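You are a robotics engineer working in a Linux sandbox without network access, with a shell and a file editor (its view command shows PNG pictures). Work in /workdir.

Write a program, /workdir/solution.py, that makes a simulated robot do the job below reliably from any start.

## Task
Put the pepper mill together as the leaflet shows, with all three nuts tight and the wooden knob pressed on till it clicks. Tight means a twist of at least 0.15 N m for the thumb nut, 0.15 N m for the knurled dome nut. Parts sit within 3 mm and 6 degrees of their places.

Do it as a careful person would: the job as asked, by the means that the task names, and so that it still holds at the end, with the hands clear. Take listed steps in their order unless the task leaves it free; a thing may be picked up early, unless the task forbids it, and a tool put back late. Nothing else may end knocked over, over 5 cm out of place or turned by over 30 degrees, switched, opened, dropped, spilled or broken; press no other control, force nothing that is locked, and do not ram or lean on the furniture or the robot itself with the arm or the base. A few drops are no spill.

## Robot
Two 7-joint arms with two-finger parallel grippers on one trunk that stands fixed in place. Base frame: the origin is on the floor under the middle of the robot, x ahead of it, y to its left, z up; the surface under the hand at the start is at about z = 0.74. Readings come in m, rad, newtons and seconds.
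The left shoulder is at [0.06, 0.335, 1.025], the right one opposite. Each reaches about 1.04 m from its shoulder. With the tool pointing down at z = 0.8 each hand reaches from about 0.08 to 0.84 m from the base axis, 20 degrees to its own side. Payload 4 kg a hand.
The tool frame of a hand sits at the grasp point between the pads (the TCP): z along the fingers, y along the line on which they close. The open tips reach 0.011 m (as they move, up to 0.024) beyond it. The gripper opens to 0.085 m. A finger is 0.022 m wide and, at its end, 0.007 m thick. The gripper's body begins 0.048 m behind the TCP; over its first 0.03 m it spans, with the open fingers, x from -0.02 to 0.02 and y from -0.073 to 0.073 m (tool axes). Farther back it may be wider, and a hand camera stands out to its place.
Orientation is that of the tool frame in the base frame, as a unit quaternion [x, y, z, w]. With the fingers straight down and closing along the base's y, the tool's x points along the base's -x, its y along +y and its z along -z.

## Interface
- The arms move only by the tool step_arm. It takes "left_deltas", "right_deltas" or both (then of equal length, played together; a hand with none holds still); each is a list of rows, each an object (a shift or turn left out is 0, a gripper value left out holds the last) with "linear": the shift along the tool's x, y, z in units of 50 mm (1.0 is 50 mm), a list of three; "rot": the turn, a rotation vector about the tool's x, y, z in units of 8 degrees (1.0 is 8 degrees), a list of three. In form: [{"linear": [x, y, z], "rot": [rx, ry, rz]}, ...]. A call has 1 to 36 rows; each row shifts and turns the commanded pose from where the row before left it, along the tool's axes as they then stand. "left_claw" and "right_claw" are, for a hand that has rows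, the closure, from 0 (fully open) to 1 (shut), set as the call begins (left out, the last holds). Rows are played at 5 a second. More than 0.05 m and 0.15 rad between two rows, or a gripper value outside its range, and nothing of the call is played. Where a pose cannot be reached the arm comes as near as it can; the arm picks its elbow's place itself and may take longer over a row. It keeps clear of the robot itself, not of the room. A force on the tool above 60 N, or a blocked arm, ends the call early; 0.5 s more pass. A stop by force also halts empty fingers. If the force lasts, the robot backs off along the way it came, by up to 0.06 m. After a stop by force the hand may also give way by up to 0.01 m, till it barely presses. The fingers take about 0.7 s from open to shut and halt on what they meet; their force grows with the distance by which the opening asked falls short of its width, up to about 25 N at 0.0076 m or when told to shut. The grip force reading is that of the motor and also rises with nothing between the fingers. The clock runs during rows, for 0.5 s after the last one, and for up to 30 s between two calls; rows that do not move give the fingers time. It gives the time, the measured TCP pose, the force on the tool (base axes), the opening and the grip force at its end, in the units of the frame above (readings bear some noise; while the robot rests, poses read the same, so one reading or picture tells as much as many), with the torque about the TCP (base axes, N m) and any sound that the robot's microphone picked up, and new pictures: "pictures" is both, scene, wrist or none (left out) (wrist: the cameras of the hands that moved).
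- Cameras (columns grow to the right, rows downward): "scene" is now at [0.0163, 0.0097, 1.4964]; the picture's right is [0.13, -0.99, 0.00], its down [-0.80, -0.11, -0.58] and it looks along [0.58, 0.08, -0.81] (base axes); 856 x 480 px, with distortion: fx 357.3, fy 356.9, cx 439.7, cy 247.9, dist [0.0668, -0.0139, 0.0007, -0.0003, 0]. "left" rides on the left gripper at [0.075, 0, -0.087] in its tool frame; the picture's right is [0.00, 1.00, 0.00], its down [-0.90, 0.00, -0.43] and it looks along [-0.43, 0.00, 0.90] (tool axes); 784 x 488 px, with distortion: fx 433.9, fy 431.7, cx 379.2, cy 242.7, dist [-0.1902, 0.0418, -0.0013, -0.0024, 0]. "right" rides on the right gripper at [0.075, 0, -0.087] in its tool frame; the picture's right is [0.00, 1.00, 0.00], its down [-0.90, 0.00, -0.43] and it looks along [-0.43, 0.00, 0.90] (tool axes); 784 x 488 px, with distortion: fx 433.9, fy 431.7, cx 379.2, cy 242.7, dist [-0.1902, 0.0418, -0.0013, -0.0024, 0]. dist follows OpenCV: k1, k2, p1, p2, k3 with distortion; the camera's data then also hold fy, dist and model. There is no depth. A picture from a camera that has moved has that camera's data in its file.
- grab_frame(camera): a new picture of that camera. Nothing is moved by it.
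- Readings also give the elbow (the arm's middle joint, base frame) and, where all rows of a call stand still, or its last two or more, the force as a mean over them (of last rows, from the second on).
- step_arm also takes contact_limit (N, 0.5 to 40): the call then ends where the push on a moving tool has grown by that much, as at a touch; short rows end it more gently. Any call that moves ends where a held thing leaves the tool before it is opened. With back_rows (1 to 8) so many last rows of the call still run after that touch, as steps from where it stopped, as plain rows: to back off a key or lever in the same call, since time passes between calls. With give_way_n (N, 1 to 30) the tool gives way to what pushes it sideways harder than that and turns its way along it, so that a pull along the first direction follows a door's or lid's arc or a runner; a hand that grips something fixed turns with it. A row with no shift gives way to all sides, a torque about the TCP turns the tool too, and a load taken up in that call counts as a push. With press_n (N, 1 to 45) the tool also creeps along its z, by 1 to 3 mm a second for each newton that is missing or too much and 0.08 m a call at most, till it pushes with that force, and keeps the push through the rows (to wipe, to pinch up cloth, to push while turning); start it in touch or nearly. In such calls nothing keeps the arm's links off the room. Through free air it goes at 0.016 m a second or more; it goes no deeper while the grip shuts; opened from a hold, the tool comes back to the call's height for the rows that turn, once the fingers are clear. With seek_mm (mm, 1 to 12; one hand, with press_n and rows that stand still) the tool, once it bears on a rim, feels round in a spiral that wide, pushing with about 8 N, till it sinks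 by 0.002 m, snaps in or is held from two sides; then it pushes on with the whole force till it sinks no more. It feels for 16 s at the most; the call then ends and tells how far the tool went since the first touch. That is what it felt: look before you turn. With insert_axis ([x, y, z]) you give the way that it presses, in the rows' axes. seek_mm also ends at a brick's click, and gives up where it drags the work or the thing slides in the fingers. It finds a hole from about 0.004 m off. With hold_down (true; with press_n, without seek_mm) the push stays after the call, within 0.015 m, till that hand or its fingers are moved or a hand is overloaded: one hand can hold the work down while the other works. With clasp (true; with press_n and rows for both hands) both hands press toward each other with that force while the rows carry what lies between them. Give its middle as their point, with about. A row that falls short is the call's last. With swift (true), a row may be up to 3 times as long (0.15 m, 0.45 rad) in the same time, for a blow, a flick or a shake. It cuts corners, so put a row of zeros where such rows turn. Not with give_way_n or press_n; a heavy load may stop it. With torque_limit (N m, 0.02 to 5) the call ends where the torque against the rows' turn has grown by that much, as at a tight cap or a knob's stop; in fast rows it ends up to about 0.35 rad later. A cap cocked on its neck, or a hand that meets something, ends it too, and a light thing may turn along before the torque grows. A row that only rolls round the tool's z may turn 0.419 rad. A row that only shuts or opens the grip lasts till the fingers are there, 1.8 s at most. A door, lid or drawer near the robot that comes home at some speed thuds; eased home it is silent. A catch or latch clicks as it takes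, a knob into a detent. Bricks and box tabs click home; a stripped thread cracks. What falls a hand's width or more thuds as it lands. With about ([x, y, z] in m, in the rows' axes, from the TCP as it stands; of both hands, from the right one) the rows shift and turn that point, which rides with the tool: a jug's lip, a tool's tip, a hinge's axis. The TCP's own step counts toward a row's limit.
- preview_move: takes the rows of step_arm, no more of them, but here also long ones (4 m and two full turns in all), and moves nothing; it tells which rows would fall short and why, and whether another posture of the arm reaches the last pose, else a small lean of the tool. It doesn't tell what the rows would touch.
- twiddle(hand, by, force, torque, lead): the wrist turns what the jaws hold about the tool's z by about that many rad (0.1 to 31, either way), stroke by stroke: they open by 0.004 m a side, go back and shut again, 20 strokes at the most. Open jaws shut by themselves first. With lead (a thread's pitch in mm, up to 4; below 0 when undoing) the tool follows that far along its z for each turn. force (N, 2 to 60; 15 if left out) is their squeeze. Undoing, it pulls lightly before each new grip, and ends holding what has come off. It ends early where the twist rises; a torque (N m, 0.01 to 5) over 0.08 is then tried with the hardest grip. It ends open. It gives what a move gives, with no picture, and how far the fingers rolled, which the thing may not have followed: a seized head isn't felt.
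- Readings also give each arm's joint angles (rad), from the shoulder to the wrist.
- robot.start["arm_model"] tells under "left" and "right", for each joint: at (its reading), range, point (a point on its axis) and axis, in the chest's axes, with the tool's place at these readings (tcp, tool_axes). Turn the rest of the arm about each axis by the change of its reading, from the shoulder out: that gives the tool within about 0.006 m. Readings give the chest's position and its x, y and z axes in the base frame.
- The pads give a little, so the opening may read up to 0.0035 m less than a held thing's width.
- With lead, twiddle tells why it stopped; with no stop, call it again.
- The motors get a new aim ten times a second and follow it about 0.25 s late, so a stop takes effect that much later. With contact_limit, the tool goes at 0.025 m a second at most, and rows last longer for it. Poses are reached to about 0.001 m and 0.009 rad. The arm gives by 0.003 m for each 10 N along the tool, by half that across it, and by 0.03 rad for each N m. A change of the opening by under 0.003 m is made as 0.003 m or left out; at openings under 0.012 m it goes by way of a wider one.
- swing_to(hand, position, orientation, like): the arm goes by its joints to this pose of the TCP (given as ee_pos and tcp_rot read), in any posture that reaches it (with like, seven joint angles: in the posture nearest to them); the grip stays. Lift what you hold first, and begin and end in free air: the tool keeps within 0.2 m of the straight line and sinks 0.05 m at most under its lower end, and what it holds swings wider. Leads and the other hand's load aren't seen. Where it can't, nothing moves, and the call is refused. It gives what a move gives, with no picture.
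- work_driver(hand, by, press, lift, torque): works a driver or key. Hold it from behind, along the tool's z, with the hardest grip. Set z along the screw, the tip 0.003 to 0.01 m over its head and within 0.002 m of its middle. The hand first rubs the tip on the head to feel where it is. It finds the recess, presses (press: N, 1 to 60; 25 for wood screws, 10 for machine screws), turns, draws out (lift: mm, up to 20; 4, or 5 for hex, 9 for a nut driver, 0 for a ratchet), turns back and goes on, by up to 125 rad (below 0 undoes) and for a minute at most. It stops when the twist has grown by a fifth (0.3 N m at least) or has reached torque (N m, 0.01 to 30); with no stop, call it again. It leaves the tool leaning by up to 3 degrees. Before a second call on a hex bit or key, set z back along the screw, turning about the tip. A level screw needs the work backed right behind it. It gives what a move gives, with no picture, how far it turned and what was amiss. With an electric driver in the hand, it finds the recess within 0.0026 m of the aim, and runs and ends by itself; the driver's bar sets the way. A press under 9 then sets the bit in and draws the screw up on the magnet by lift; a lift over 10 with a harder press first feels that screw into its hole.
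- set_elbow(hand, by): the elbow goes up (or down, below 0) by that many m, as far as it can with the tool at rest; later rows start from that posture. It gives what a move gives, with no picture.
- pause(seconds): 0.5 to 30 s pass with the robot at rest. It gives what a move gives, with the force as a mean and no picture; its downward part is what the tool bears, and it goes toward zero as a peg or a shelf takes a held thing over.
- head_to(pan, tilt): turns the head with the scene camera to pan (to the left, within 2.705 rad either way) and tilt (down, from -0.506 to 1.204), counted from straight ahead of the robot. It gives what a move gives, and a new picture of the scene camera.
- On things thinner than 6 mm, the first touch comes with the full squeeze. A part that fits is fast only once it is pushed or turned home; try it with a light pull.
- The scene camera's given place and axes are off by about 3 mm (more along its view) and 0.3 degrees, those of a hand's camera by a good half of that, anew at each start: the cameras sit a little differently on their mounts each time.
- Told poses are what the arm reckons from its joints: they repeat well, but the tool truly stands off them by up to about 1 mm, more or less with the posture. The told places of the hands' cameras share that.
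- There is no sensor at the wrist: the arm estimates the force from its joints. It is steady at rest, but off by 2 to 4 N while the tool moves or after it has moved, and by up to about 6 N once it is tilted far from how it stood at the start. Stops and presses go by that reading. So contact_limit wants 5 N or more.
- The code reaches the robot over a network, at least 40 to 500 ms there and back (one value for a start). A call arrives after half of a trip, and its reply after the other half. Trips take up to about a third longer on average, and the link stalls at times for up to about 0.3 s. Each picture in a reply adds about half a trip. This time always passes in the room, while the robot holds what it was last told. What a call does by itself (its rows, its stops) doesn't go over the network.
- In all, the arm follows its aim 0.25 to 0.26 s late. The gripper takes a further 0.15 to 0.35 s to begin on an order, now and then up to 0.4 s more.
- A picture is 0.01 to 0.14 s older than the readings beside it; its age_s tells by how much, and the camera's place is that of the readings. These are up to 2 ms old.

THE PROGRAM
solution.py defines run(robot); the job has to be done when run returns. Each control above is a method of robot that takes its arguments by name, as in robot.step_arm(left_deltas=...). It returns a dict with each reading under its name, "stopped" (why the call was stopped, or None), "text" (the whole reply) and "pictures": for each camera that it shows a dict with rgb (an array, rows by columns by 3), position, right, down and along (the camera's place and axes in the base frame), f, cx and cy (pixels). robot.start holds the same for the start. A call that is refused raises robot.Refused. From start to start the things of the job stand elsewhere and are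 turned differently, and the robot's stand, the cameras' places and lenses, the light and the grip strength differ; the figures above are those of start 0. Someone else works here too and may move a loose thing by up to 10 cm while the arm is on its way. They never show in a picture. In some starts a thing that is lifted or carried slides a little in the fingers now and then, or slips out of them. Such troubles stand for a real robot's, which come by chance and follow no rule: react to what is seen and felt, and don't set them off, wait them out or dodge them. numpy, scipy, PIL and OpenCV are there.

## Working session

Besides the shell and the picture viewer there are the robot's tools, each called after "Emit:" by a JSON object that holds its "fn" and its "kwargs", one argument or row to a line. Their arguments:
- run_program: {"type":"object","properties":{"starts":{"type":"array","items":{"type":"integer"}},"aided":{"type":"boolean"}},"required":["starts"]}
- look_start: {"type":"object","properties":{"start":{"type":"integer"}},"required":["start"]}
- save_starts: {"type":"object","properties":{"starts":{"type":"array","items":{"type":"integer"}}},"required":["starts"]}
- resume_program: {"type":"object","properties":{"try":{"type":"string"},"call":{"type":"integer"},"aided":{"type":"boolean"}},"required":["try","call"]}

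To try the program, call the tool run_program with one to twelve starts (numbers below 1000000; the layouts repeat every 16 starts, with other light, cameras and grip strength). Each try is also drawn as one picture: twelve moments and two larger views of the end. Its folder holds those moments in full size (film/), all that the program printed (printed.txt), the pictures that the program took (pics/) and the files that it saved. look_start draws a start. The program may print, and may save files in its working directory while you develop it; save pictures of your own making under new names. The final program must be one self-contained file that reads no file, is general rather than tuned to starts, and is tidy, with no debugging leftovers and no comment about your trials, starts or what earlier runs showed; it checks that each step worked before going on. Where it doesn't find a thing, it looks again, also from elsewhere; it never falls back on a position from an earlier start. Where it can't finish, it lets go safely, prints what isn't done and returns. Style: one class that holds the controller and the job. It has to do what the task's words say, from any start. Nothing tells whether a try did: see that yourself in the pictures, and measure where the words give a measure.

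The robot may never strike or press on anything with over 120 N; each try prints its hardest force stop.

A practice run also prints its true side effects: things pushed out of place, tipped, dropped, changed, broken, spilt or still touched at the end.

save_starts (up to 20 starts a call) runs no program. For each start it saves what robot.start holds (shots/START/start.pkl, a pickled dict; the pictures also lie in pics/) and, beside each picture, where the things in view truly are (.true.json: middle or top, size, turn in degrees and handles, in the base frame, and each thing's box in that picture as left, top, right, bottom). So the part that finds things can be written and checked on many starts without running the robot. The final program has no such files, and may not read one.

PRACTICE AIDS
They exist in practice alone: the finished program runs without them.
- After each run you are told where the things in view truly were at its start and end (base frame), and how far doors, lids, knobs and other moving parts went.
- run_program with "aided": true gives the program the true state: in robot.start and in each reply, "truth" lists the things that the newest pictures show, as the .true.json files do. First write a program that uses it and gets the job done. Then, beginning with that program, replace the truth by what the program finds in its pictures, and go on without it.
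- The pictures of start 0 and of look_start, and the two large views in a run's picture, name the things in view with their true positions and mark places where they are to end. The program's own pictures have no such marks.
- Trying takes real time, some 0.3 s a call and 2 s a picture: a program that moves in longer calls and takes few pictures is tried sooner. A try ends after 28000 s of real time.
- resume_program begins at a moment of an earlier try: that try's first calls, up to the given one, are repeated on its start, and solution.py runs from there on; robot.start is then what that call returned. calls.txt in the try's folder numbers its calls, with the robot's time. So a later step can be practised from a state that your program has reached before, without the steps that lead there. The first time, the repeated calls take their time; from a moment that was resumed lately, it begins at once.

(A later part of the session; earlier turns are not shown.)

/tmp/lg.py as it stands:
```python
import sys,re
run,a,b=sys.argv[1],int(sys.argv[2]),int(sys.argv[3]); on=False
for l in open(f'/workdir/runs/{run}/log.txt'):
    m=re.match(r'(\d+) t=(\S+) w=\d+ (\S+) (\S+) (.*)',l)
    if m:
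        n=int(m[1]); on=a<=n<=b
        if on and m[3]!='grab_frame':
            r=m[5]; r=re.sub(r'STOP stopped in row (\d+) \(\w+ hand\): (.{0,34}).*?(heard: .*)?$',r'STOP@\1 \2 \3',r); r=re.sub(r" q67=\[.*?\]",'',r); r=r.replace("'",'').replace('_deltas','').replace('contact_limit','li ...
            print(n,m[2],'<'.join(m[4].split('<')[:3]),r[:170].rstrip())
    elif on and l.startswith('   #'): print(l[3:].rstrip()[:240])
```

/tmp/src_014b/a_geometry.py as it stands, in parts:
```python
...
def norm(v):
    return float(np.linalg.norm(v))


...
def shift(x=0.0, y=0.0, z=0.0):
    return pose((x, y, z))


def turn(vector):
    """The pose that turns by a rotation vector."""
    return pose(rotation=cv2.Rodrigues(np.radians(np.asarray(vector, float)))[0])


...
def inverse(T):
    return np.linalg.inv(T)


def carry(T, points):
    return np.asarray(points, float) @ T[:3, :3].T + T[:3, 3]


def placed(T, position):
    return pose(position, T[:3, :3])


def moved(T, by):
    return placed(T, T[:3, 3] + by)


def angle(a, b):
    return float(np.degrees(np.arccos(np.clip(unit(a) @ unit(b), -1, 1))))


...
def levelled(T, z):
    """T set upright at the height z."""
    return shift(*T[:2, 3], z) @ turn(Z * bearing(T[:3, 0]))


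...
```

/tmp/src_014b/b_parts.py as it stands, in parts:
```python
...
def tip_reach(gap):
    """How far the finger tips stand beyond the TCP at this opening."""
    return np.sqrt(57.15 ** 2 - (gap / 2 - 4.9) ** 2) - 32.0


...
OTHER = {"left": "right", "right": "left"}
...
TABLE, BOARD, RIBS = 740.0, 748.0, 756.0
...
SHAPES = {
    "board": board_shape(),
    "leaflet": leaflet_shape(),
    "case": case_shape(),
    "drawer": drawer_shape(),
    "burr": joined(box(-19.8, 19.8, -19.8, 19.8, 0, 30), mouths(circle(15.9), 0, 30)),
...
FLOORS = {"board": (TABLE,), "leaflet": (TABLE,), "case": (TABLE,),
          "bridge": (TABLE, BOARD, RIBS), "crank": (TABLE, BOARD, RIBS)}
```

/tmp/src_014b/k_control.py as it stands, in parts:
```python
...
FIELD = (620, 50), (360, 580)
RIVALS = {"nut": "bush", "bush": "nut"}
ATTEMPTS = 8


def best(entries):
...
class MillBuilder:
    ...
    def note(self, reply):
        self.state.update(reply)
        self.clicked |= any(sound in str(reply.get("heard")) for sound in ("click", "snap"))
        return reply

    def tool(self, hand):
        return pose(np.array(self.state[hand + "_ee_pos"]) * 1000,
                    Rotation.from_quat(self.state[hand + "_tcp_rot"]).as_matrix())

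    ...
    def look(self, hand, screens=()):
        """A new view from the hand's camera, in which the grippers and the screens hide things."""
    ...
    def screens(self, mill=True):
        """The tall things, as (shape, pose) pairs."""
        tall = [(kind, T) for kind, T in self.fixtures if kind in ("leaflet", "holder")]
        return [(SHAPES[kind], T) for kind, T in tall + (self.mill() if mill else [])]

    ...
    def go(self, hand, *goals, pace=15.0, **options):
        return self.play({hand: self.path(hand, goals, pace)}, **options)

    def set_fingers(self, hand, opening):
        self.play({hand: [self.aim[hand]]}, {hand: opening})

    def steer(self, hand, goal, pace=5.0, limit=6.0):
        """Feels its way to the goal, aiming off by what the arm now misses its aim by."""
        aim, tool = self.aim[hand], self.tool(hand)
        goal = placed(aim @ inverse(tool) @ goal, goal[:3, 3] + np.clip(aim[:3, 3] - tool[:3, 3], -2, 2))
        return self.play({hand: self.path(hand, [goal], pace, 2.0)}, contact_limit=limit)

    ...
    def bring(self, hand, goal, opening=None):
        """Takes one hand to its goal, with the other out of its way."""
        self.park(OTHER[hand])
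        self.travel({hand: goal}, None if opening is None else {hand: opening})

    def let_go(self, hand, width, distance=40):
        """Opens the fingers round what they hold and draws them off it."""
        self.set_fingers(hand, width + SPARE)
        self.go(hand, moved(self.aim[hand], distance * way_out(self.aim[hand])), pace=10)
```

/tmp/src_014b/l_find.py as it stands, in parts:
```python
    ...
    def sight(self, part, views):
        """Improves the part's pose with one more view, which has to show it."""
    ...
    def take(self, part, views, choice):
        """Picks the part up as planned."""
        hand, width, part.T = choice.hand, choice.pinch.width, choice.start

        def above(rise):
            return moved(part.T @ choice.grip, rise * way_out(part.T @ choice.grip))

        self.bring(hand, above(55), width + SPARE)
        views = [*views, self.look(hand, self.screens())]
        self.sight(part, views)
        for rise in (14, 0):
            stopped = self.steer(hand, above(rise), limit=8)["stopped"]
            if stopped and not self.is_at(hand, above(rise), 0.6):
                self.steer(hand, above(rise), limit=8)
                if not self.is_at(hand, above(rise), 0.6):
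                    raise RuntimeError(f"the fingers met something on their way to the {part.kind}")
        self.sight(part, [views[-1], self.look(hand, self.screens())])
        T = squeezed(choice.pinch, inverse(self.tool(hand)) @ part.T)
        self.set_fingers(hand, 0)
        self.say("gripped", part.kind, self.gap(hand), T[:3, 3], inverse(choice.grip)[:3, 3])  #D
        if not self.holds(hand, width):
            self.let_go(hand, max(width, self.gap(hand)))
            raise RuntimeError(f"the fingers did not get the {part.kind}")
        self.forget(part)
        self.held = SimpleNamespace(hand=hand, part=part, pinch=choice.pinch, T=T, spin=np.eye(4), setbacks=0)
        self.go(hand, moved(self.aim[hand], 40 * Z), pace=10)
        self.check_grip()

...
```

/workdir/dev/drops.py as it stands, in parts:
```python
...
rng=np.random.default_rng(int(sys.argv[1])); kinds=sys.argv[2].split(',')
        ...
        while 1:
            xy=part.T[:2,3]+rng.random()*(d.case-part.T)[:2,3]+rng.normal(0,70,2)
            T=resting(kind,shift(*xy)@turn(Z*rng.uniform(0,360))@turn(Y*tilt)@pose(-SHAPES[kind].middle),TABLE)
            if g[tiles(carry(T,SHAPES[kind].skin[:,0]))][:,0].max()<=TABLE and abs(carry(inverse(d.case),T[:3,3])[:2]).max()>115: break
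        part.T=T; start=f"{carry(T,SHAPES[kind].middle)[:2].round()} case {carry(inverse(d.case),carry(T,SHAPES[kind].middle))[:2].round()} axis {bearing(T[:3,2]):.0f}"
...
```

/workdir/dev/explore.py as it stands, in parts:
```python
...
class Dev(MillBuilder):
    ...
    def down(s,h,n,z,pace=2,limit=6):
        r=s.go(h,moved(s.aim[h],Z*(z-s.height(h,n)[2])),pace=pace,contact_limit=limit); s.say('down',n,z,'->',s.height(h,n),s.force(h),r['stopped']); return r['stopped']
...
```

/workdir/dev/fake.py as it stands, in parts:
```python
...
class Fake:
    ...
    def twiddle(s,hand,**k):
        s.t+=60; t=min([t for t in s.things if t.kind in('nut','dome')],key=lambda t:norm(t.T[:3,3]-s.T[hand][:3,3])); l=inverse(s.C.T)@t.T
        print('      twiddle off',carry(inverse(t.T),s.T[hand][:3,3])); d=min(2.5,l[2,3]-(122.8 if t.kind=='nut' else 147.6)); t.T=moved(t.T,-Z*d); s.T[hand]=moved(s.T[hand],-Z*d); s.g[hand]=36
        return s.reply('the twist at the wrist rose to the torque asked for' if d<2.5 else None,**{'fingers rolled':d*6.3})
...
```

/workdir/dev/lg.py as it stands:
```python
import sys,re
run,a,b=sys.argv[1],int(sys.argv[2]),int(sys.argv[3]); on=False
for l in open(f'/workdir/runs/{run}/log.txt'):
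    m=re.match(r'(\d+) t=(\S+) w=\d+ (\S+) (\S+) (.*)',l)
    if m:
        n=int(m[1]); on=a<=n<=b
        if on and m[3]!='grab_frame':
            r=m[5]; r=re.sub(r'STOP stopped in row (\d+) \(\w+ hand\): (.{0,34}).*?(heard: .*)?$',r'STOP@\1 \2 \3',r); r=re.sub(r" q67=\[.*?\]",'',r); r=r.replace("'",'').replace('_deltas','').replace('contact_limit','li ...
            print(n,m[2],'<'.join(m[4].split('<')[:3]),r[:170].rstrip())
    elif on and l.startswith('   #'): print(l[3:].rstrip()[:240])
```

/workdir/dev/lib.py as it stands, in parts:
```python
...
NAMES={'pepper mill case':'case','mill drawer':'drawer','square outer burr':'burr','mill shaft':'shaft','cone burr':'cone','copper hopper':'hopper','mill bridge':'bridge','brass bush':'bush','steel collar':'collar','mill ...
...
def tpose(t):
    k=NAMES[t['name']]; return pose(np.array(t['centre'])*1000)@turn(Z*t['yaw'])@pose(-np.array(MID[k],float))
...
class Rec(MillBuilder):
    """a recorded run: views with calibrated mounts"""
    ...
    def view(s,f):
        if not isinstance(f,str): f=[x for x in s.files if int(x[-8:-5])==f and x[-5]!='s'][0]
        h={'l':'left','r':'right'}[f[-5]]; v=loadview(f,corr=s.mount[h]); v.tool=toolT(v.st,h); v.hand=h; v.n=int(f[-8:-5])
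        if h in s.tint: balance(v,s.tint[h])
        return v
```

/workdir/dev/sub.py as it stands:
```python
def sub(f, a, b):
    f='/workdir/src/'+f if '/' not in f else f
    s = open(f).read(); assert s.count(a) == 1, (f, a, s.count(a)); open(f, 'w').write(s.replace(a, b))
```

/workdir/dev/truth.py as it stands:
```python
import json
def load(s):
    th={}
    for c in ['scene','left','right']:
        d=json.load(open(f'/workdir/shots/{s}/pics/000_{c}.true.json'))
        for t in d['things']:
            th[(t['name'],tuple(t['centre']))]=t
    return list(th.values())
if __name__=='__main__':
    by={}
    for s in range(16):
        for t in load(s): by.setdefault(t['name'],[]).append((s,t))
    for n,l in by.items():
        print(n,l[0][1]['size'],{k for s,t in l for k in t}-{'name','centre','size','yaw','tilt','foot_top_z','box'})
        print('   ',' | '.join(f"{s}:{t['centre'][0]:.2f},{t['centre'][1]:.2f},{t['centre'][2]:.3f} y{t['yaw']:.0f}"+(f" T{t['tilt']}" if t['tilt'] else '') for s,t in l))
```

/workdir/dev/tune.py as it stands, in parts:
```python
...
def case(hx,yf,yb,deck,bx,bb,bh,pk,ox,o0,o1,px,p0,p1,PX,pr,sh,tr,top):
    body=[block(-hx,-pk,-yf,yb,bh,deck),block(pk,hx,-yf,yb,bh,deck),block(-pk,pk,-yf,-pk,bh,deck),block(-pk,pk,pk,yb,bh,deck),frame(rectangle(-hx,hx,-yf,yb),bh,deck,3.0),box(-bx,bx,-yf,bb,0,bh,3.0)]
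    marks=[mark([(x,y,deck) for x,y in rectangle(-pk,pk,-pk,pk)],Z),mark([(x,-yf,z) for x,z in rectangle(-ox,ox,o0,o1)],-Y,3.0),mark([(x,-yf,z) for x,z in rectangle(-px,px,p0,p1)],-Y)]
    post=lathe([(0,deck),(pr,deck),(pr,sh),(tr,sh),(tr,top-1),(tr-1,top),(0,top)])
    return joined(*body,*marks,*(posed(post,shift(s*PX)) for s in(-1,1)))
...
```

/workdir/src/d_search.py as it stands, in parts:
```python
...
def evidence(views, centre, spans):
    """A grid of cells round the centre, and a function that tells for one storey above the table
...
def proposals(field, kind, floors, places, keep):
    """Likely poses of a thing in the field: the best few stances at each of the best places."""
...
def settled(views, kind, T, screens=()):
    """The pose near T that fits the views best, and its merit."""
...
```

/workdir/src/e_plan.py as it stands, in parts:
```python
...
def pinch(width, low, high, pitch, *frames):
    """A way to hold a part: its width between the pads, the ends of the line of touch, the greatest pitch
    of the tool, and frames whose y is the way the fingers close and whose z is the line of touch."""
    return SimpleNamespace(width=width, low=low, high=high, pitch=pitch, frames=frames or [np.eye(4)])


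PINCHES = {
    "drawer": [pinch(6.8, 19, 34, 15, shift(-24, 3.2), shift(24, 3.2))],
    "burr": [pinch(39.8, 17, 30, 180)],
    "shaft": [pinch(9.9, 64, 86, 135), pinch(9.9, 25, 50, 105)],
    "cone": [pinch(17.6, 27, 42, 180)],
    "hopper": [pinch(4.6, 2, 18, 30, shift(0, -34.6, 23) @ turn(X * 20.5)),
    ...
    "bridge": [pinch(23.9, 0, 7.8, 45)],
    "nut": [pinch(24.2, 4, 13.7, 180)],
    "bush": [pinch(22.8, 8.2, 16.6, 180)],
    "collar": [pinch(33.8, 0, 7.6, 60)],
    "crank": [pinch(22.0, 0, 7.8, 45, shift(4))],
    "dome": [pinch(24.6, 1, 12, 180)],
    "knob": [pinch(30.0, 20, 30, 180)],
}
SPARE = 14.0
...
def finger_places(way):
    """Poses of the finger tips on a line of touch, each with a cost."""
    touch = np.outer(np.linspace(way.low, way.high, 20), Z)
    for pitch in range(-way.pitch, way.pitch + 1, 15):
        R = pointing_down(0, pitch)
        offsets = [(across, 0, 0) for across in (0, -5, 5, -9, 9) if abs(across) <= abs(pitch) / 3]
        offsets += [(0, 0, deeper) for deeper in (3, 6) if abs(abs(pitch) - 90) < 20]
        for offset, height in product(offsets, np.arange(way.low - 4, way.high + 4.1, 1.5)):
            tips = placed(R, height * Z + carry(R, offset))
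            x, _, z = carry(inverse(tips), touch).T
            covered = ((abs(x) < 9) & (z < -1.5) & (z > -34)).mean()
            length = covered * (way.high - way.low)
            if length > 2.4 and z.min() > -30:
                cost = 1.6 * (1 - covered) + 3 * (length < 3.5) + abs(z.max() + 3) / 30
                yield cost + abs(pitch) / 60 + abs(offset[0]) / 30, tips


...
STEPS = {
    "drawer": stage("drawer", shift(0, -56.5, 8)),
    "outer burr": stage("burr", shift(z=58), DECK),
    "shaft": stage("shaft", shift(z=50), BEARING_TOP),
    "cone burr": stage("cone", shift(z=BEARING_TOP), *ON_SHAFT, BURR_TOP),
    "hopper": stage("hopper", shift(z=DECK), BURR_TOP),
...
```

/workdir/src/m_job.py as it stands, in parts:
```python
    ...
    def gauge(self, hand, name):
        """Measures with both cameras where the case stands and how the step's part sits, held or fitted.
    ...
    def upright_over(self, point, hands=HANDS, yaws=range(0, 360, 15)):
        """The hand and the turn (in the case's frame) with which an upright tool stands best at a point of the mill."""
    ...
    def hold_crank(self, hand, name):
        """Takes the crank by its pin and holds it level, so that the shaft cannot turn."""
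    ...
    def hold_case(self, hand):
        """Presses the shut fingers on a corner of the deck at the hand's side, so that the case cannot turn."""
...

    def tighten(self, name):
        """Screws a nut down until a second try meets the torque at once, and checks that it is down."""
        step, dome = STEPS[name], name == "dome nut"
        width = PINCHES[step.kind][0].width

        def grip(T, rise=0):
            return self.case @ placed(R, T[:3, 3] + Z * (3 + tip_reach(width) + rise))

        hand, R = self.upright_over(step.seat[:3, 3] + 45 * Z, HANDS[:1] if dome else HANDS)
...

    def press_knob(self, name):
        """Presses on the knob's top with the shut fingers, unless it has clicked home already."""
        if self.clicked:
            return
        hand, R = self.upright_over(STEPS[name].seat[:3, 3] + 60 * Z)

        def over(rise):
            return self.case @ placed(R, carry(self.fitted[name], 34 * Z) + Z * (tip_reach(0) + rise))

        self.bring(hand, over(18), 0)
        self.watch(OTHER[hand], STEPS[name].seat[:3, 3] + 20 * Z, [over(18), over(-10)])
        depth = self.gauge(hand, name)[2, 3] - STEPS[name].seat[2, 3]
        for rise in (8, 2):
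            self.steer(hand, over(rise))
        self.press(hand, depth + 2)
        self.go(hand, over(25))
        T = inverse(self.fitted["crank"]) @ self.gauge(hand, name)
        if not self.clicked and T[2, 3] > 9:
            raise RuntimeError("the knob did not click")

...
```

View /tmp/a.png

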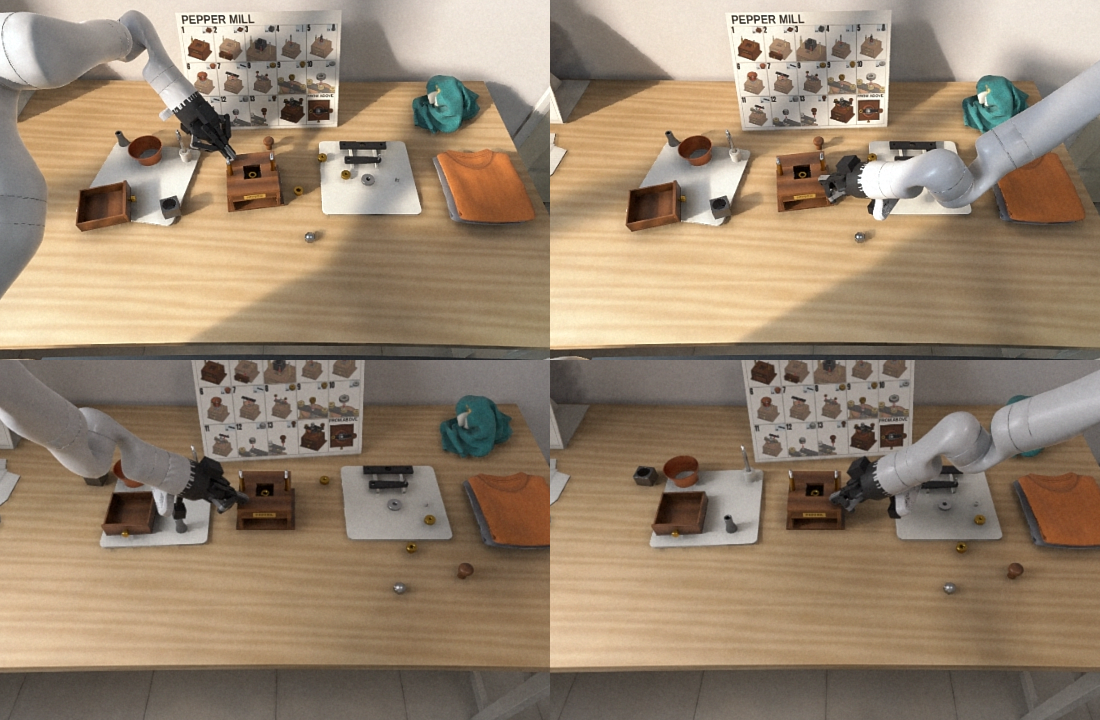

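```bash
cd /workdir; cat > /tmp/e.py <<'EOF'
from sub import sub
s=open('/workdir/src/m_job.py').read()
a=s.index('    def tighten(self, name):'); b=s.index('    def press_knob(self, name):')
new='''    def screw_down(self, hand, lowest):
        """Turns the nut between the fingers, no deeper than the height; True once it meets the torque at once."""
        for _ in range(8):
            reply = self.note(self.robot.twiddle(hand=hand, by=31, force=15, torque=TORQUE, lead=1.0))
            self.aim[hand] = self.tool(hand)
            if "torque asked" in (reply["stopped"] or "") and abs(reply.get("fingers rolled", 0)) < 0.5:
                return True
            if "hold nothing" in reply["text"]:
                break
            if self.aim[hand][2, 3] < lowest:
                self.go(hand, placed(self.aim[hand], (*self.aim[hand][:2, 3], lowest)))
        return False

    def tighten(self, name):
        """Screws a nut tight while the other hand holds against it, and checks that it is down."""
        step, dome = STEPS[name], name == "dome nut"
        width, side = PINCHES[step.kind][0].width, "right" if step.seat[0, 3] > 0 else "left"
        hand, R = self.upright_over(step.seat[:3, 3] + 45 * Z, [side])
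        helper = OTHER[hand]

        def grip(T, rise=0):
            return self.case @ placed(R, carry(T, 7 * Z) + Z * (tip_reach(width) - 4 + rise))

        def watch():
            beside = [grip(self.fitted[name], 24) @ turn(Z * a) for a in range(0, 360, 30)]
            self.watch(helper, step.seat[:3, 3] + 16 * Z, beside + [moved(T, -30 * Z) for T in beside])

        self.bring(hand, grip(self.fitted[name], 24), width + SPARE)
        if dome:
            self.hold_crank(helper, name)
        else:
            watch()
        T = self.gauge(hand, name)
        for rise in (12, 5, 0):
            self.steer(hand, grip(T, rise), 4, 8)
        if not dome:
            self.hold_case(helper)
        tight = self.screw_down(hand, grip(step.seat)[2, 3])
        self.fitted[name] = step.seat
        self.let_go(hand, width, 28)
        if not dome:
            self.go(helper, moved(self.tool(helper), 20 * Z), moved(self.tool(helper), 30 * Z) @ shift(z=-40))
            watch()
        T = self.gauge(hand, name)
        if dome:
            self.set_fingers(helper, 26)
            self.go(helper, self.aim[helper] @ shift(z=-45))
        if not tight or T[2, 3] > step.seat[2, 3] + 2.2:
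            raise RuntimeError(f"the {name} is not tight")

'''
open('/workdir/src/m_job.py','w').write(s[:a]+new+s[b:])
sub('k_control.py','ATTEMPTS = 8\n','ATTEMPTS = 8\nTORQUE = 0.25  # N m; well over what the nuts need to be tight\n')
EOF
dev/py /tmp/e.py; python3 dev/lg.py 014_start5 262 276; python3 dev/lg.py 014_start5 320 334
```

```text
# gauge bridge case 0.75 d[0.3 0.1 0.6] -0.0 | bridge 0.71 [  0.    0.2 114.8] lean[-0.2 -0.1] y0.1
# CHECKPOINT left thumb nut 262 cpu 182
263 628.7 travel<park<study {left: 15} l:[348.8, 499.0, 1041.2] F[-1.1, 0.4, -1.3] g85.3/0.1
264 632.4 travel<study<inspect {right: 9, right_claw: 0.0} r:[703.4, -60.5, 857.8] F[0.5, -0.9, 0.8] g85.3/0.2
266 638.2 travel<study<inspect {right: 20, right_claw: 0.0} r:[709.5, -3.5, 872.6] F[-0.5, -1.3, 0.5] g85.3/0.0
# match nut 0.52 [715.2  -4.  747.7] T0 y0 | 0.49 [717.4  -4.8 747.5] T0 y0 | 0.25 [723.4  -4.1 744.3] T49 y-169 |
# rival 0.38
# plan nut right 3.33 [713.9  -4.8 773.5] lean 15 yaw -150 grip [ 1.6  0.  32.6] goal [592.8  69.8 896.1] lean 15 yaw -87
268 645.5 travel<bring<take {right: 6, right_claw: 0.551} r:[711.8, -4.2, 826.7] F[-0.3, 0.2, 0.4] g38.5/0.1
# sight nut [ 0.1 -0.5  0.3] 0.76 0.22 0.20
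270 648.8 steer<take<fetch {right: 8, lim: 8} r:[713.7, -6.2, 788.5] F[-0.4, -0.3, 1.0] g38.5/0.1
271 650.4 steer<take<fetch {right: 3, lim: 8} r:[714.5, -4.3, 773.7] F[-0.5, 0.8, 0.8] g38.5/0.0
# sight nut [ 2.1 -0.4 -1.4] 0.66 0.74
273 652.9 set_fingers<take<fetch {right: 1, right_claw: 1.0} r:[714.5, -4.4, 774.4] F[-0.7, 1.0, 1.1] g24.7/36.5
# gripped nut 24.70 [-6.4  0.  33.4] [-6.9  0.  31.9]
274 654.9 take<fetch<assemble {right: 5} r:[714.3, -4.5, 812.3] F[0.1, 0.9, 0.5] g0.0/27.2 STOP@5 the held thing left the tool; the
# TROUBLE left thumb nut the nut slipped out of the fingers
# CHECKPOINT trouble 274 cpu 187
275 656.8 notice_loss<recover<persist {seconds: 1}
276 659.8 steer<clear_hands<recover {right: 9, lim: 15} r:[714.1, -3.5, 852.8] F[-0.5, -2.2, -0.6] g0.0/27.8
# gauge left thumb nut case 0.74 d[ 0.4 -2.7 -0.1] -0.4 | left thumb nut 0.77 [-50.3  -0.  122.5] lean[0.2 0.2] y0.0
# CHECKPOINT right thumb nut 320 cpu 201
321 957.7 travel<park<study {left: 30} l:[348.6, 499.2, 1039.9] F[-1.5, 0.5, -1.0] g38.5/0.1
322 960.9 travel<study<inspect {right: 11, right_claw: 0.0} r:[705.6, -62.1, 858.2] F[-0.8, -0.6, 0.2] g85.3/0.0
324 966.5 travel<study<inspect {right: 19, right_claw: 0.0} r:[700.5, -3.3, 823.5] F[0.5, 1.1, -0.1] g85.3/0.1
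# match nut 0.57 [716.8  -2.7 747.9] T1 y-150 | 0.52 [716.7  -2.7 747.8] T0 y0 | 0.23 [720.6  -2.5 757.6] T12 y169 |
# rival 0.41
# plan nut right 3.09 [715.3  -3.3 772.2] lean 15 yaw -150 grip [ 1.6  0.  31.1] goal [599.1 -29.6 894. ] lean 15 yaw -87
326 973.9 travel<bring<take {right: 9, right_claw: 0.551} r:[714.8, -3.1, 827.7] F[0.6, -0.9, 0.6] g38.0/0.1
# sight nut [0.4 0.  0.2] 0.29 0.69 0.58
328 977.5 steer<take<fetch {right: 9, lim: 8} r:[714.9, -3.9, 785.9] F[-1.1, 0.7, 2.2] g38.0/0.1
329 979.0 steer<take<fetch {right: 3, lim: 8} r:[715.7, -2.6, 773.1] F[-0.2, 0.2, 0.8] g38.0/0.1
# sight nut [ 0.4  0.1 -1.4] 0.67 0.73
331 981.5 set_fingers<take<fetch {right: 1, right_claw: 1.0} r:[715.7, -2.7, 773.5] F[-0.2, 0.0, 1.4] g23.1/36.4
# gripped nut 23.10 [-7.3  0.  32.4] [-6.6  0.  30.5]
332 983.5 take<fetch<assemble {right: 5} r:[715.5, -2.6, 812.6] F[0.3, -0.3, -1.6] g23.1/36.7
333 986.0 travel<bring<fit {right: 14} r:[648.3, -18.4, 912.7] F[0.5, 1.0, -0.4] g0.0/27.6 STOP@8 the held thing left the tool; the  heard: thud stopped in row 8 (right hand): the held thing left t
# TROUBLE right thumb nut stopped in row 8 (right hand): the held thing left the tool; the commanded pose is now the measured one
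# CHECKPOINT trouble 333 cpu 207
334 987.9 notice_loss<recover<persist {seconds: 1}
```

```bash
cd /workdir; cat > /tmp/e.py <<'EOF'
from sub import sub
sub('e_plan.py','''                cost = 1.6 * (1 - covered) + 3 * (length < 3.5) + abs(z.max() + 3) / 30
                yield cost + abs(pitch) / 60 + abs(offset[0]) / 30, tips
''','''                shallow = max(0, min(6.5, 0.62 * (way.high - way.low)) - length)
                cost = 1.6 * (1 - covered) + 1.5 * shallow + abs(z.max() + 3) / 30
                yield cost + abs(pitch) / 60 + abs(offset[0]) / 30, tips
''')
sub('e_plan.py','''PINCHES = {
''','''def endwise(length):
    """The pinch that holds a round part by its ends, to get it out of a tight place."""
    return pinch(length, -3, 6, 45, *(shift(z=length / 2) @ turn(Z * -90) @ turn(X * 90) @ turn(Z * a) for a in (0, 180)))


PINCHES = {
''')
sub('e_plan.py','"cone": [pinch(17.6, 27, 42, 180)]','"cone": [pinch(17.6, 27, 42, 180), endwise(42.0)]')
sub('e_plan.py','"nut": [pinch(24.2, 4, 13.7, 180)]','"nut": [pinch(24.2, 4, 13.7, 180), endwise(13.7)]')
sub('e_plan.py','"bush": [pinch(22.8, 8.2, 16.6, 180)]','"bush": [pinch(22.8, 8.2, 16.6, 180), endwise(16.6)]')
sub('e_plan.py','"dome": [pinch(24.6, 1, 12, 180)]','"dome": [pinch(24.6, 1, 12, 180), endwise(19.0)]')
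sub('e_plan.py','"knob": [pinch(30.0, 20, 30, 180)]','"knob": [pinch(30.0, 20, 30, 180), endwise(34.0)]')
sub('l_find.py','''        self.sight(part, [views[-1], self.look(hand, self.screens())])
''','''        self.sight(part, [views[-1], self.look(hand, self.screens())])
        if norm((above(0) - self.tool(hand))[:3, 3]) > 1.5:
            self.steer(hand, placed(self.tool(hand), above(0)[:3, 3]), 2)
''')
s=open('/workdir/dev/drops.py').read()
s=s.replace("            xy=part.T[:2,3]+rng.random()*(d.case-part.T)[:2,3]+rng.normal(0,70,2)\n","            xy=part.T[:2,3]+rng.random()*(d.case-part.T)[:2,3]+rng.normal(0,70,2); NEAR=os.environ.get('NEAR')\n")
s=s.replace("and abs(carry(inverse(d.case),T[:3,3])[:2]).max()>115: break","and (abs(carry(inverse(d.case),carry(T,SHAPES[kind].middle))[:2]).max()>115)!=bool(NEAR): break")
open('/workdir/dev/drops.py','w').write(s)
EOF
dev/py /tmp/e.py; export OMP_NUM_THREADS=1 OPENBLAS_NUM_THREADS=1; (NEAR=1 N=8 timeout 500 dev/py drops.py 1 nut,bush,collar > /tmp/d1.txt 2>&1 &) ; NEAR=1 N=8 timeout 500 dev/py drops.py 2 dome,knob,cone > /tmp/d2.txt 2>&1; sleep 5; cat /tmp/d1.txt /tmp/d2.txt
```

```text
nut 0 0:2 0:1 0:5 0:2 0:5 0:0 0:0 0:1 12s
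nut 70 0:6 0:6 1:3 1:3 0:3 0:5 0:2 0:3 36s
nut 180 1:5 1:4 1:4 1:4 2:4 1:4 1:4 1:4 101s
bush 0 0:2 0:1 0:1 0:1 0:1 FAIL0([676. -99.] case [36. 90.] axis 0) 0:2 0:2 12s
bush 70 0:6 1:4 0:3 0:8 0:4 1:4 1:4 0:5 35s
bush 180 1:4 1:9 1:4 1:4 1:7 1:4 1:5 1:4 103s
collar 0 0:5 0:3 0:5 0:3 0:4 0:6 0:2 0:4 12s
dome 0 0:2 0:1 0:2 0:2 0:4 FAIL0([690.   0.] case [ 39. 102.] axis 0) 0:1 0:2 12s
dome 90 1:4 0:4 0:12 0:5 0:3 0:7 1:5 1:5 33s
dome 150 1:4 1:4 2:4 1:4 2:5 FAIL0([571. -74.] case [ 92. -27.] axis -30) loop 1:4 64s
knob 0 0:1 0:1 0:1 0:0 0:2 0:1 0:0 0:1 5s
knob 77 0:4 0:2 0:4 0:4 0:6 0:2 1:2 0:2 25s
knob 180 1:3 1:4 1:4 1:2 1:3 1:2 2:2 1:2 91s
cone 0 0:2 0:1 0:1 0:2 0:1 0:1 0:2 0:2 7s
cone 96 1:5 0:5 1:1 1:4 1:6 1:4 0:4 1:4 124s
```

```bash
cd /workdir; python3 dev/lg.py 014_start13 130 200 | grep -v "travel<overview" | cut -c1-220; cat dev/pt.py; cat runs/014_start13/printed.txt | tail -5
```

```text
# gauge shaft case 0.70 d[-0.1  0.3  0.4] -0.0 | shaft 0.67 [-0.2 -0.3 51.1] lean[0.  0.2] y-0.1
# CHECKPOINT cone burr 130 cpu 119
131 286.4 travel<park<study {left: 19} l:[348.7, 500.1, 1040.6] F[-1.1, -0.7, -0.5] g23.9/0.1
132 290.0 travel<study<inspect {right: 14, right_claw: 0.0} r:[635.4, -501.0, 839.0] F[2.9, 0.4, 0.5] g85.3/0.1
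134 294.9 travel<study<inspect {right: 17, right_claw: 0.0} r:[644.4, -485.4, 838.9] F[2.3, -0.2, 0.3] g85.3/0.0
# match cone 0.07 [ 632.7 -489.1  754.4] T93 y18 | 0.14 [ 650.5 -507.2  752.6] T92 y-64 | 0.14 [ 653.9 -536.3  750.8] T94 y-110 |
136 299.4 travel<study<inspect {right: 9, right_claw: 0.0} r:[669.7, -426.2, 954.2] F[1.0, 0.3, -1.1] g85.3/0.0
138 305.6 travel<study<inspect {right: 24, right_claw: 0.0} r:[620.7, -560.6, 953.6] F[2.0, 0.1, 0.8] g85.3/0.1
# match cone 0.12 [ 633.3 -490.8  750.3] T99 y16 | 0.13 [ 693.2 -370.9  761.2] T91 y11 |
# survey bridge 0.82 [ 687.3 -298.3  759.1] T0 y90
# survey knob 0.81 [ 562.1 -380.4  765.3] T0 y0
# survey nut 0.77 [ 482.9 -215.   754.4] T0 y0
# survey nut 0.76 [ 483.9 -358.2  754.1] T0 y0
# survey crank 0.70 [ 635.6 -293.1  768. ] T0 y-90
# survey bush 0.65 [ 375.4 -419.   747.2] T0 y-0
# survey collar 0.61 [ 574.6 -300.3  751.3] T0 y-0
# survey hopper 0.53 [378.2 188.9 760.2] T0 y0
# survey dome 0.38 [ 760.8 -315.7  743.8] T176 y152
# survey cone 0.27 [ 485.9 -486.   760. ] T69 y174
159 376.1 travel<park<study {left: 34} l:[348.3, 499.6, 1040.1] F[0.1, -0.9, -0.2] g85.3/0.1
160 380.1 travel<study<inspect {right: 16, right_claw: 0.0} r:[484.3, -474.2, 846.3] F[0.5, 0.1, 0.6] g85.3/0.0
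162 384.8 travel<study<inspect {right: 17, right_claw: 0.0} r:[498.2, -485.6, 846.7] F[0.7, 0.7, 1.0] g85.3/0.0
# match cone 0.14 [ 487.  -486.8  760.6] T72 y174 | 0.21 [ 590.7 -488.5  754.7] T71 y23 | 0.18 [ 570.5 -489.6  758.7] T67 y12 |
164 389.9 travel<study<inspect {right: 8, right_claw: 0.0} r:[559.5, -485.1, 962.0] F[2.1, 0.0, 0.1] g85.3/0.1
166 394.6 travel<study<inspect {right: 17, right_claw: 0.0} r:[473.8, -557.5, 961.4] F[1.9, 1.6, 0.3] g85.3/0.0
# match cone 0.03 [ 485.7 -487.7  759.3] T64 y173 |
# survey knob 0.83 [ 561.8 -380.   765.6] T0 y-0
# survey nut 0.80 [ 483.5 -357.9  754.4] T0 y-0
# survey bridge 0.77 [ 687.2 -298.   759. ] T0 y90
# survey nut 0.76 [ 482.6 -214.8  754.7] T0 y0
# survey crank 0.70 [ 634.7 -292.6  769.2] T0 y-90
# survey collar 0.63 [ 574.3 -299.8  751.9] T0 y-0
# survey bush 0.58 [ 375.  -418.5  747.7] T0 y-0
# survey hopper 0.51 [378.3 189.1 759.7] T0 y0
# survey dome 0.40 [ 760.8 -315.7  749.1] T9 y17
# survey cone 0.24 [ 666.8 -301.3  749.8] T78 y-80
187 464.2 travel<park<study {left: 35} l:[348.0, 499.2, 1039.7] F[0.2, -0.6, -0.6] g85.3/0.0
188 467.1 travel<study<inspect {right: 10, right_claw: 0.0} r:[658.2, -293.8, 836.6] F[2.4, 0.8, 0.3] g85.3/0.0
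190 471.9 travel<study<inspect {right: 17, right_claw: 0.0} r:[676.7, -293.2, 837.5] F[1.0, 0.0, 0.1] g85.3/0.0
# match cone 0.14 [ 666.2 -300.   749. ] T79 y-79 | 0.21 [ 655.8 -289.8  767.9] T73 y93 |
192 477.3 travel<study<inspect {right: 9, right_claw: 0.0} r:[679.7, -229.1, 951.6] F[2.2, 0.7, 0.2] g85.3/0.1
194 483.4 travel<study<inspect {right: 24, right_claw: 0.0} r:[679.9, -372.3, 952.2] F[0.6, -0.2, 0.4] g85.3/0.1
# match cone 0.19 [ 663.6 -301.5  753.2] T81 y-78 |
# TROUBLE cone burr the cone was not found
# CHECKPOINT trouble 195 cpu 233
196 487.9 notice_loss<recover<persist {seconds: 1}
197 490.3 steer<clear_hands<recover {right: 8, lim: 15} r:[679.3, -374.3, 991.2] F[2.0, 0.7, -1.2] g85.3/0.1
198 493.7 travel<park<clear_hands {right: 13} r:[349.7, -499.9, 1039.5] F[2.7, 0.5, 0.4] g85.3/0.1
"""pt.py run kind a b : crops of a part at its true place in views a..b, with support and tones"""
from lib import *
import os
def crops(run,kind,a,b,most=6,size=220):
    r=Rec(run); ims=[]
    for f in r.files:
        n=int(f[-8:-5])
        if not a<=n<=b or f[-5]=='s': continue
        v=r.view(f)
        for t in v.truth or []:
            if NAMES.get(t['name'])!=kind: continue
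            T=tpose(t); s=SHAPES[kind]; p=facing(v,s,T)
            if len(p)<15: continue
            tones=sample(v.tone,project(v,p)[None]/2)[0]
            print(run,n,v.hand[0],f'dist {norm(v.T[:3,3]-T[:3,3]):.0f} sup {support([v],s,T):.2f} paint {paint([v],kind,s,T):.2f} tone',np.median(tones,0),'tint',r.tint[v.hand],'table',np.median(table_tones(v),0)[:3])
            q=project(v,carry(T,s.middle)); k=(30+np.ptp(s.skin[:,0],axis=0).max()*.7)*v.focal[0]/norm(v.T[:3,3]-T[:3,3])
            ims.append(label(overlay(v,[(s,T)],size,box=(*(q-k),*(q+k)),dots=False,gamma=1),f'{run[9:]}/{n}'))
        if len(ims)>=most: break
    return ims
if __name__=='__main__':
    ims=[]
    for spec in sys.argv[1:]:
        run,kind,a,b=spec.split(','); ims+=crops(run,kind,int(a),int(b),int(os.environ.get('MOST',4)))
    tile(ims,int(os.environ.get('COLS',4)))
433 TROUBLE cone burr the cone was not found
482 TROUBLE cone burr the cone was not found
522 TROUBLE cone burr the cone was not found
Not done: cone burr, hopper, bridge, left thumb nut, right thumb nut, bush, collar, crank, dome nut, knob (the cone was not found).
wall 3259 cpu 840 calls 525 done 3
```

```bash
cd /workdir; grep -o "cone burr middle[^;]*;" -r runs/014_start13/*.txt | head -2; ls runs/014_start13 | head -5; MOST=8 dev/py pt.py 014_start13,cone,140,158 | cut -c1-200; dev/py - <<'EOF'
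from lib import *
import truth as TR
for t in TR.load(13): print(t['name'],np.array(t['centre'])*1000,t['yaw'],t['tilt'])
EOF
```

```text
calls.txt
ck_000.pkl
ck_074.pkl
ck_102.pkl
ck_130.pkl
014_start13 142 l dist 460 sup 0.76 paint 0.47 tone [-0.13 -0.2  -0.89  0.19] tint [0.2  0.31] table [-0.04 -0.03 -0.  ]
014_start13 145 l dist 477 sup 0.71 paint 0.46 tone [-0.16 -0.23 -0.92  0.12] tint [0.2  0.31] table [-0.06 -0.04 -0.02]
014_start13 148 l dist 386 sup 0.68 paint 0.74 tone [-0.17 -0.24 -0.48  0.23] tint [0.2  0.31] table [-0.03 -0.02  0.08]
014_start13 149 r dist 465 sup 0.70 paint 0.36 tone [-0.08 -0.13 -0.68  0.25] tint [0.23 0.34] table [-0.02 -0.02  0.03]
014_start13 151 l dist 372 sup 0.65 paint 0.57 tone [-0.14 -0.22 -0.6   0.17] tint [0.2  0.31] table [-0.03 -0.04  0.08]
014_start13 154 l dist 319 sup 0.57 paint 0.21 tone [-0.01 -0.02 -0.71  0.07] tint [0.2  0.31] table [-0.05 -0.11  0.  ]
014_start13 158 r dist 395 sup 0.77 paint 0.19 tone [-0.05 -0.08 -0.52  0.42] tint [0.23 0.34] table [-0.07 -0.12 -0.01]
pepper mill case [541. -34. 807.] -104.0 0
mill drawer [453. 360. 765.] 119.0 0
square outer burr [624. 436. 763.] -105.0 0
mill shaft [657. 257. 803.] -87.0 0
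cone burr [596. 227. 769.] -137.0 0
copper hopper [378. 189. 760.] -127.0 0
mill bridge [ 687. -298.  760.] -90.0 0
brass bush [ 376. -418.  748.] -23.0 0
steel collar [ 575. -300.  752.] -90.0 0
mill crank [ 635. -292.  769.] -90.0 0
thumb nut [ 484. -358.  755.] -53.0 0
thumb nut [ 483. -215.  755.] -145.0 0
knurled dome nut [ 762. -316.  749.] 41.0 0
wooden crank knob [ 562. -380.  765.] 25.0 0
ribbed white board [ 595. -300.  750.] -90.0 0
large white board [568. 342. 759.] -87.0 0
```

View /tmp/a.png

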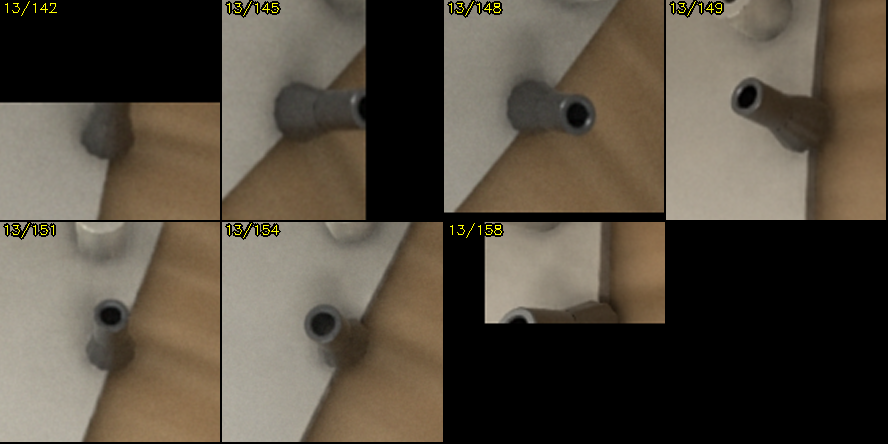

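```bash
cd /workdir; cat > dev/pr.py <<'EOF'
"""pr.py kinds runs...: rank of the true place among the proposals in recorded surveys; env V = variant code, K = which survey"""
from lib import *
import os
exec(os.environ.get('V',''))
def surveys(r):
    ns=[int(l.split()[0]) for l in open(r.d+'/log.txt') if 'grab_frame' in l and 'overview' in l]
    return [ns[i:i+12] for i in range(0,len(ns)-11,12)]
def setup(run,k=0):
    r=Rec(run); ns=surveys(r)[k]; cks=sorted(glob.glob(r.d+'/ck_*.pkl'))
    ck=[c for c in cks if int(c[-7:-4])<=ns[0]][-1] if k else cks[1]
    vars(r).update(pickle.load(open(ck,'rb')))
    views=[r.view(n) for n in ns]; truth={}
    for v in views:
        for t in v.truth or []:
            if t['name'] in NAMES: truth[(t['name'],*np.round(np.array(t['centre'][:2])*100))]=t
    if not k: r.fitted={}; r.case=levelled(tpose([t for t in truth.values() if t['name']=='pepper mill case'][0]),TABLE)
    for v in views: v.screens+=r.screens()
    return r,views,list(truth.values())
if __name__=='__main__':
  for spec in sys.argv[2:]:
    run,_,k=spec.partition(':'); r,views,truth=setup(run,int(k or 0)); field=evidence(views,*FIELD); out=[]
    for kind in sys.argv[1].split(','):
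        props=list(proposals(field,kind,FLOORS.get(kind,(TABLE,BOARD)),14,3))
        for t in truth:
            if NAMES[t['name']]!=kind or norm(np.array(t['centre'][:2])*1000-r.case[:2,3])<70: continue
            d=[min(norm(carry(T,SHAPES[kind].middle)[:2]-np.array(t['centre'][:2])*1000) for T in p) for p in props]
            i=int(np.argmin(d)); 
            if d[i]<15:
                m,T=max((settled(views,kind,T) for T in props[i]),key=lambda e:e[0]); out.append(f"{kind} #{i} m{m:.2f} T{angle(T[:3,2],Z):.0f} e{norm(carry(T,SHAPES[kind].middle)-np.array(t['centre'])*1000):.0f}")
            else: out.append(f"{kind} MISS m{settled(views,kind,tpose(t))[0]:.2f}")
        if os.environ.get('SHOW'): print([(carry(p[0],SHAPES[kind].middle).round().tolist(),round(angle(p[0][:3,2],Z))) for p in props])
    print(spec[4:],' | '.join(out),flush=True)
EOF
export OMP_NUM_THREADS=1 OPENBLAS_NUM_THREADS=1; time SHOW=1 dev/py pr.py cone 014_start13 014_start13:1; ls runs | tr '\n' ' '
```

```text
[([665.0, -305.0, 752.0], 93), ([665.0, -248.0, 760.0], 93), ([632.0, -488.0, 752.0], 93), ([485.0, -488.0, 752.0], 93), ([622.0, 422.0, 752.0], 93), ([630.0, 442.0, 764.0], 22), ([638.0, -312.0, 759.0], 70), ([690.0, -255.0, 760.0], 93), ([658.0, -278.0, 760.0], 93), ([588.0, -488.0, 760.0], 93), ([690.0, -340.0, 759.0], 70), ([528.0, -478.0, 760.0], 93), ([512.0, -480.0, 760.0], 93), ([652.0, -250.0, 760.0], 93)]
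start13 cone MISS m0.60
[([662.0, -305.0, 760.0], 93), ([485.0, -488.0, 752.0], 93), ([652.0, -250.0, 760.0], 93), ([635.0, -490.0, 752.0], 93), ([592.0, -478.0, 752.0], 93), ([690.0, -255.0, 760.0], 93), ([690.0, -330.0, 759.0], 70), ([635.0, -318.0, 759.0], 70), ([602.0, -478.0, 752.0], 93), ([965.0, 330.0, 760.0], 93), ([590.0, -495.0, 752.0], 93), ([660.0, -290.0, 767.0], 70), ([500.0, -482.0, 759.0], 70), ([562.0, -482.0, 759.0], 70)]
start13:1 cone MISS m0.57
002_start0 003_start0 004_start0 005_start11 005_start12 005_start14 005_start9 006_start0 007_start0 008_start0 009_start17 009_start19 009_start2 009_start20 009_start21 009_start22 009_start24 009_start26 009_start28 009_start29 009_start31 009_start7 011_start0 012_start0 012_start1 012_start12 012_start14 012_start5 012_start8 013_start4 014_start1 014_start10 014_start11 014_start13 014_start15 014_start2 014_start3 014_start4 014_start5 014_start6 014_start7 014_start9 015_start0 015_start8 
real	0m34.796s
user	0m28.390s
sys	0m1.436s
```

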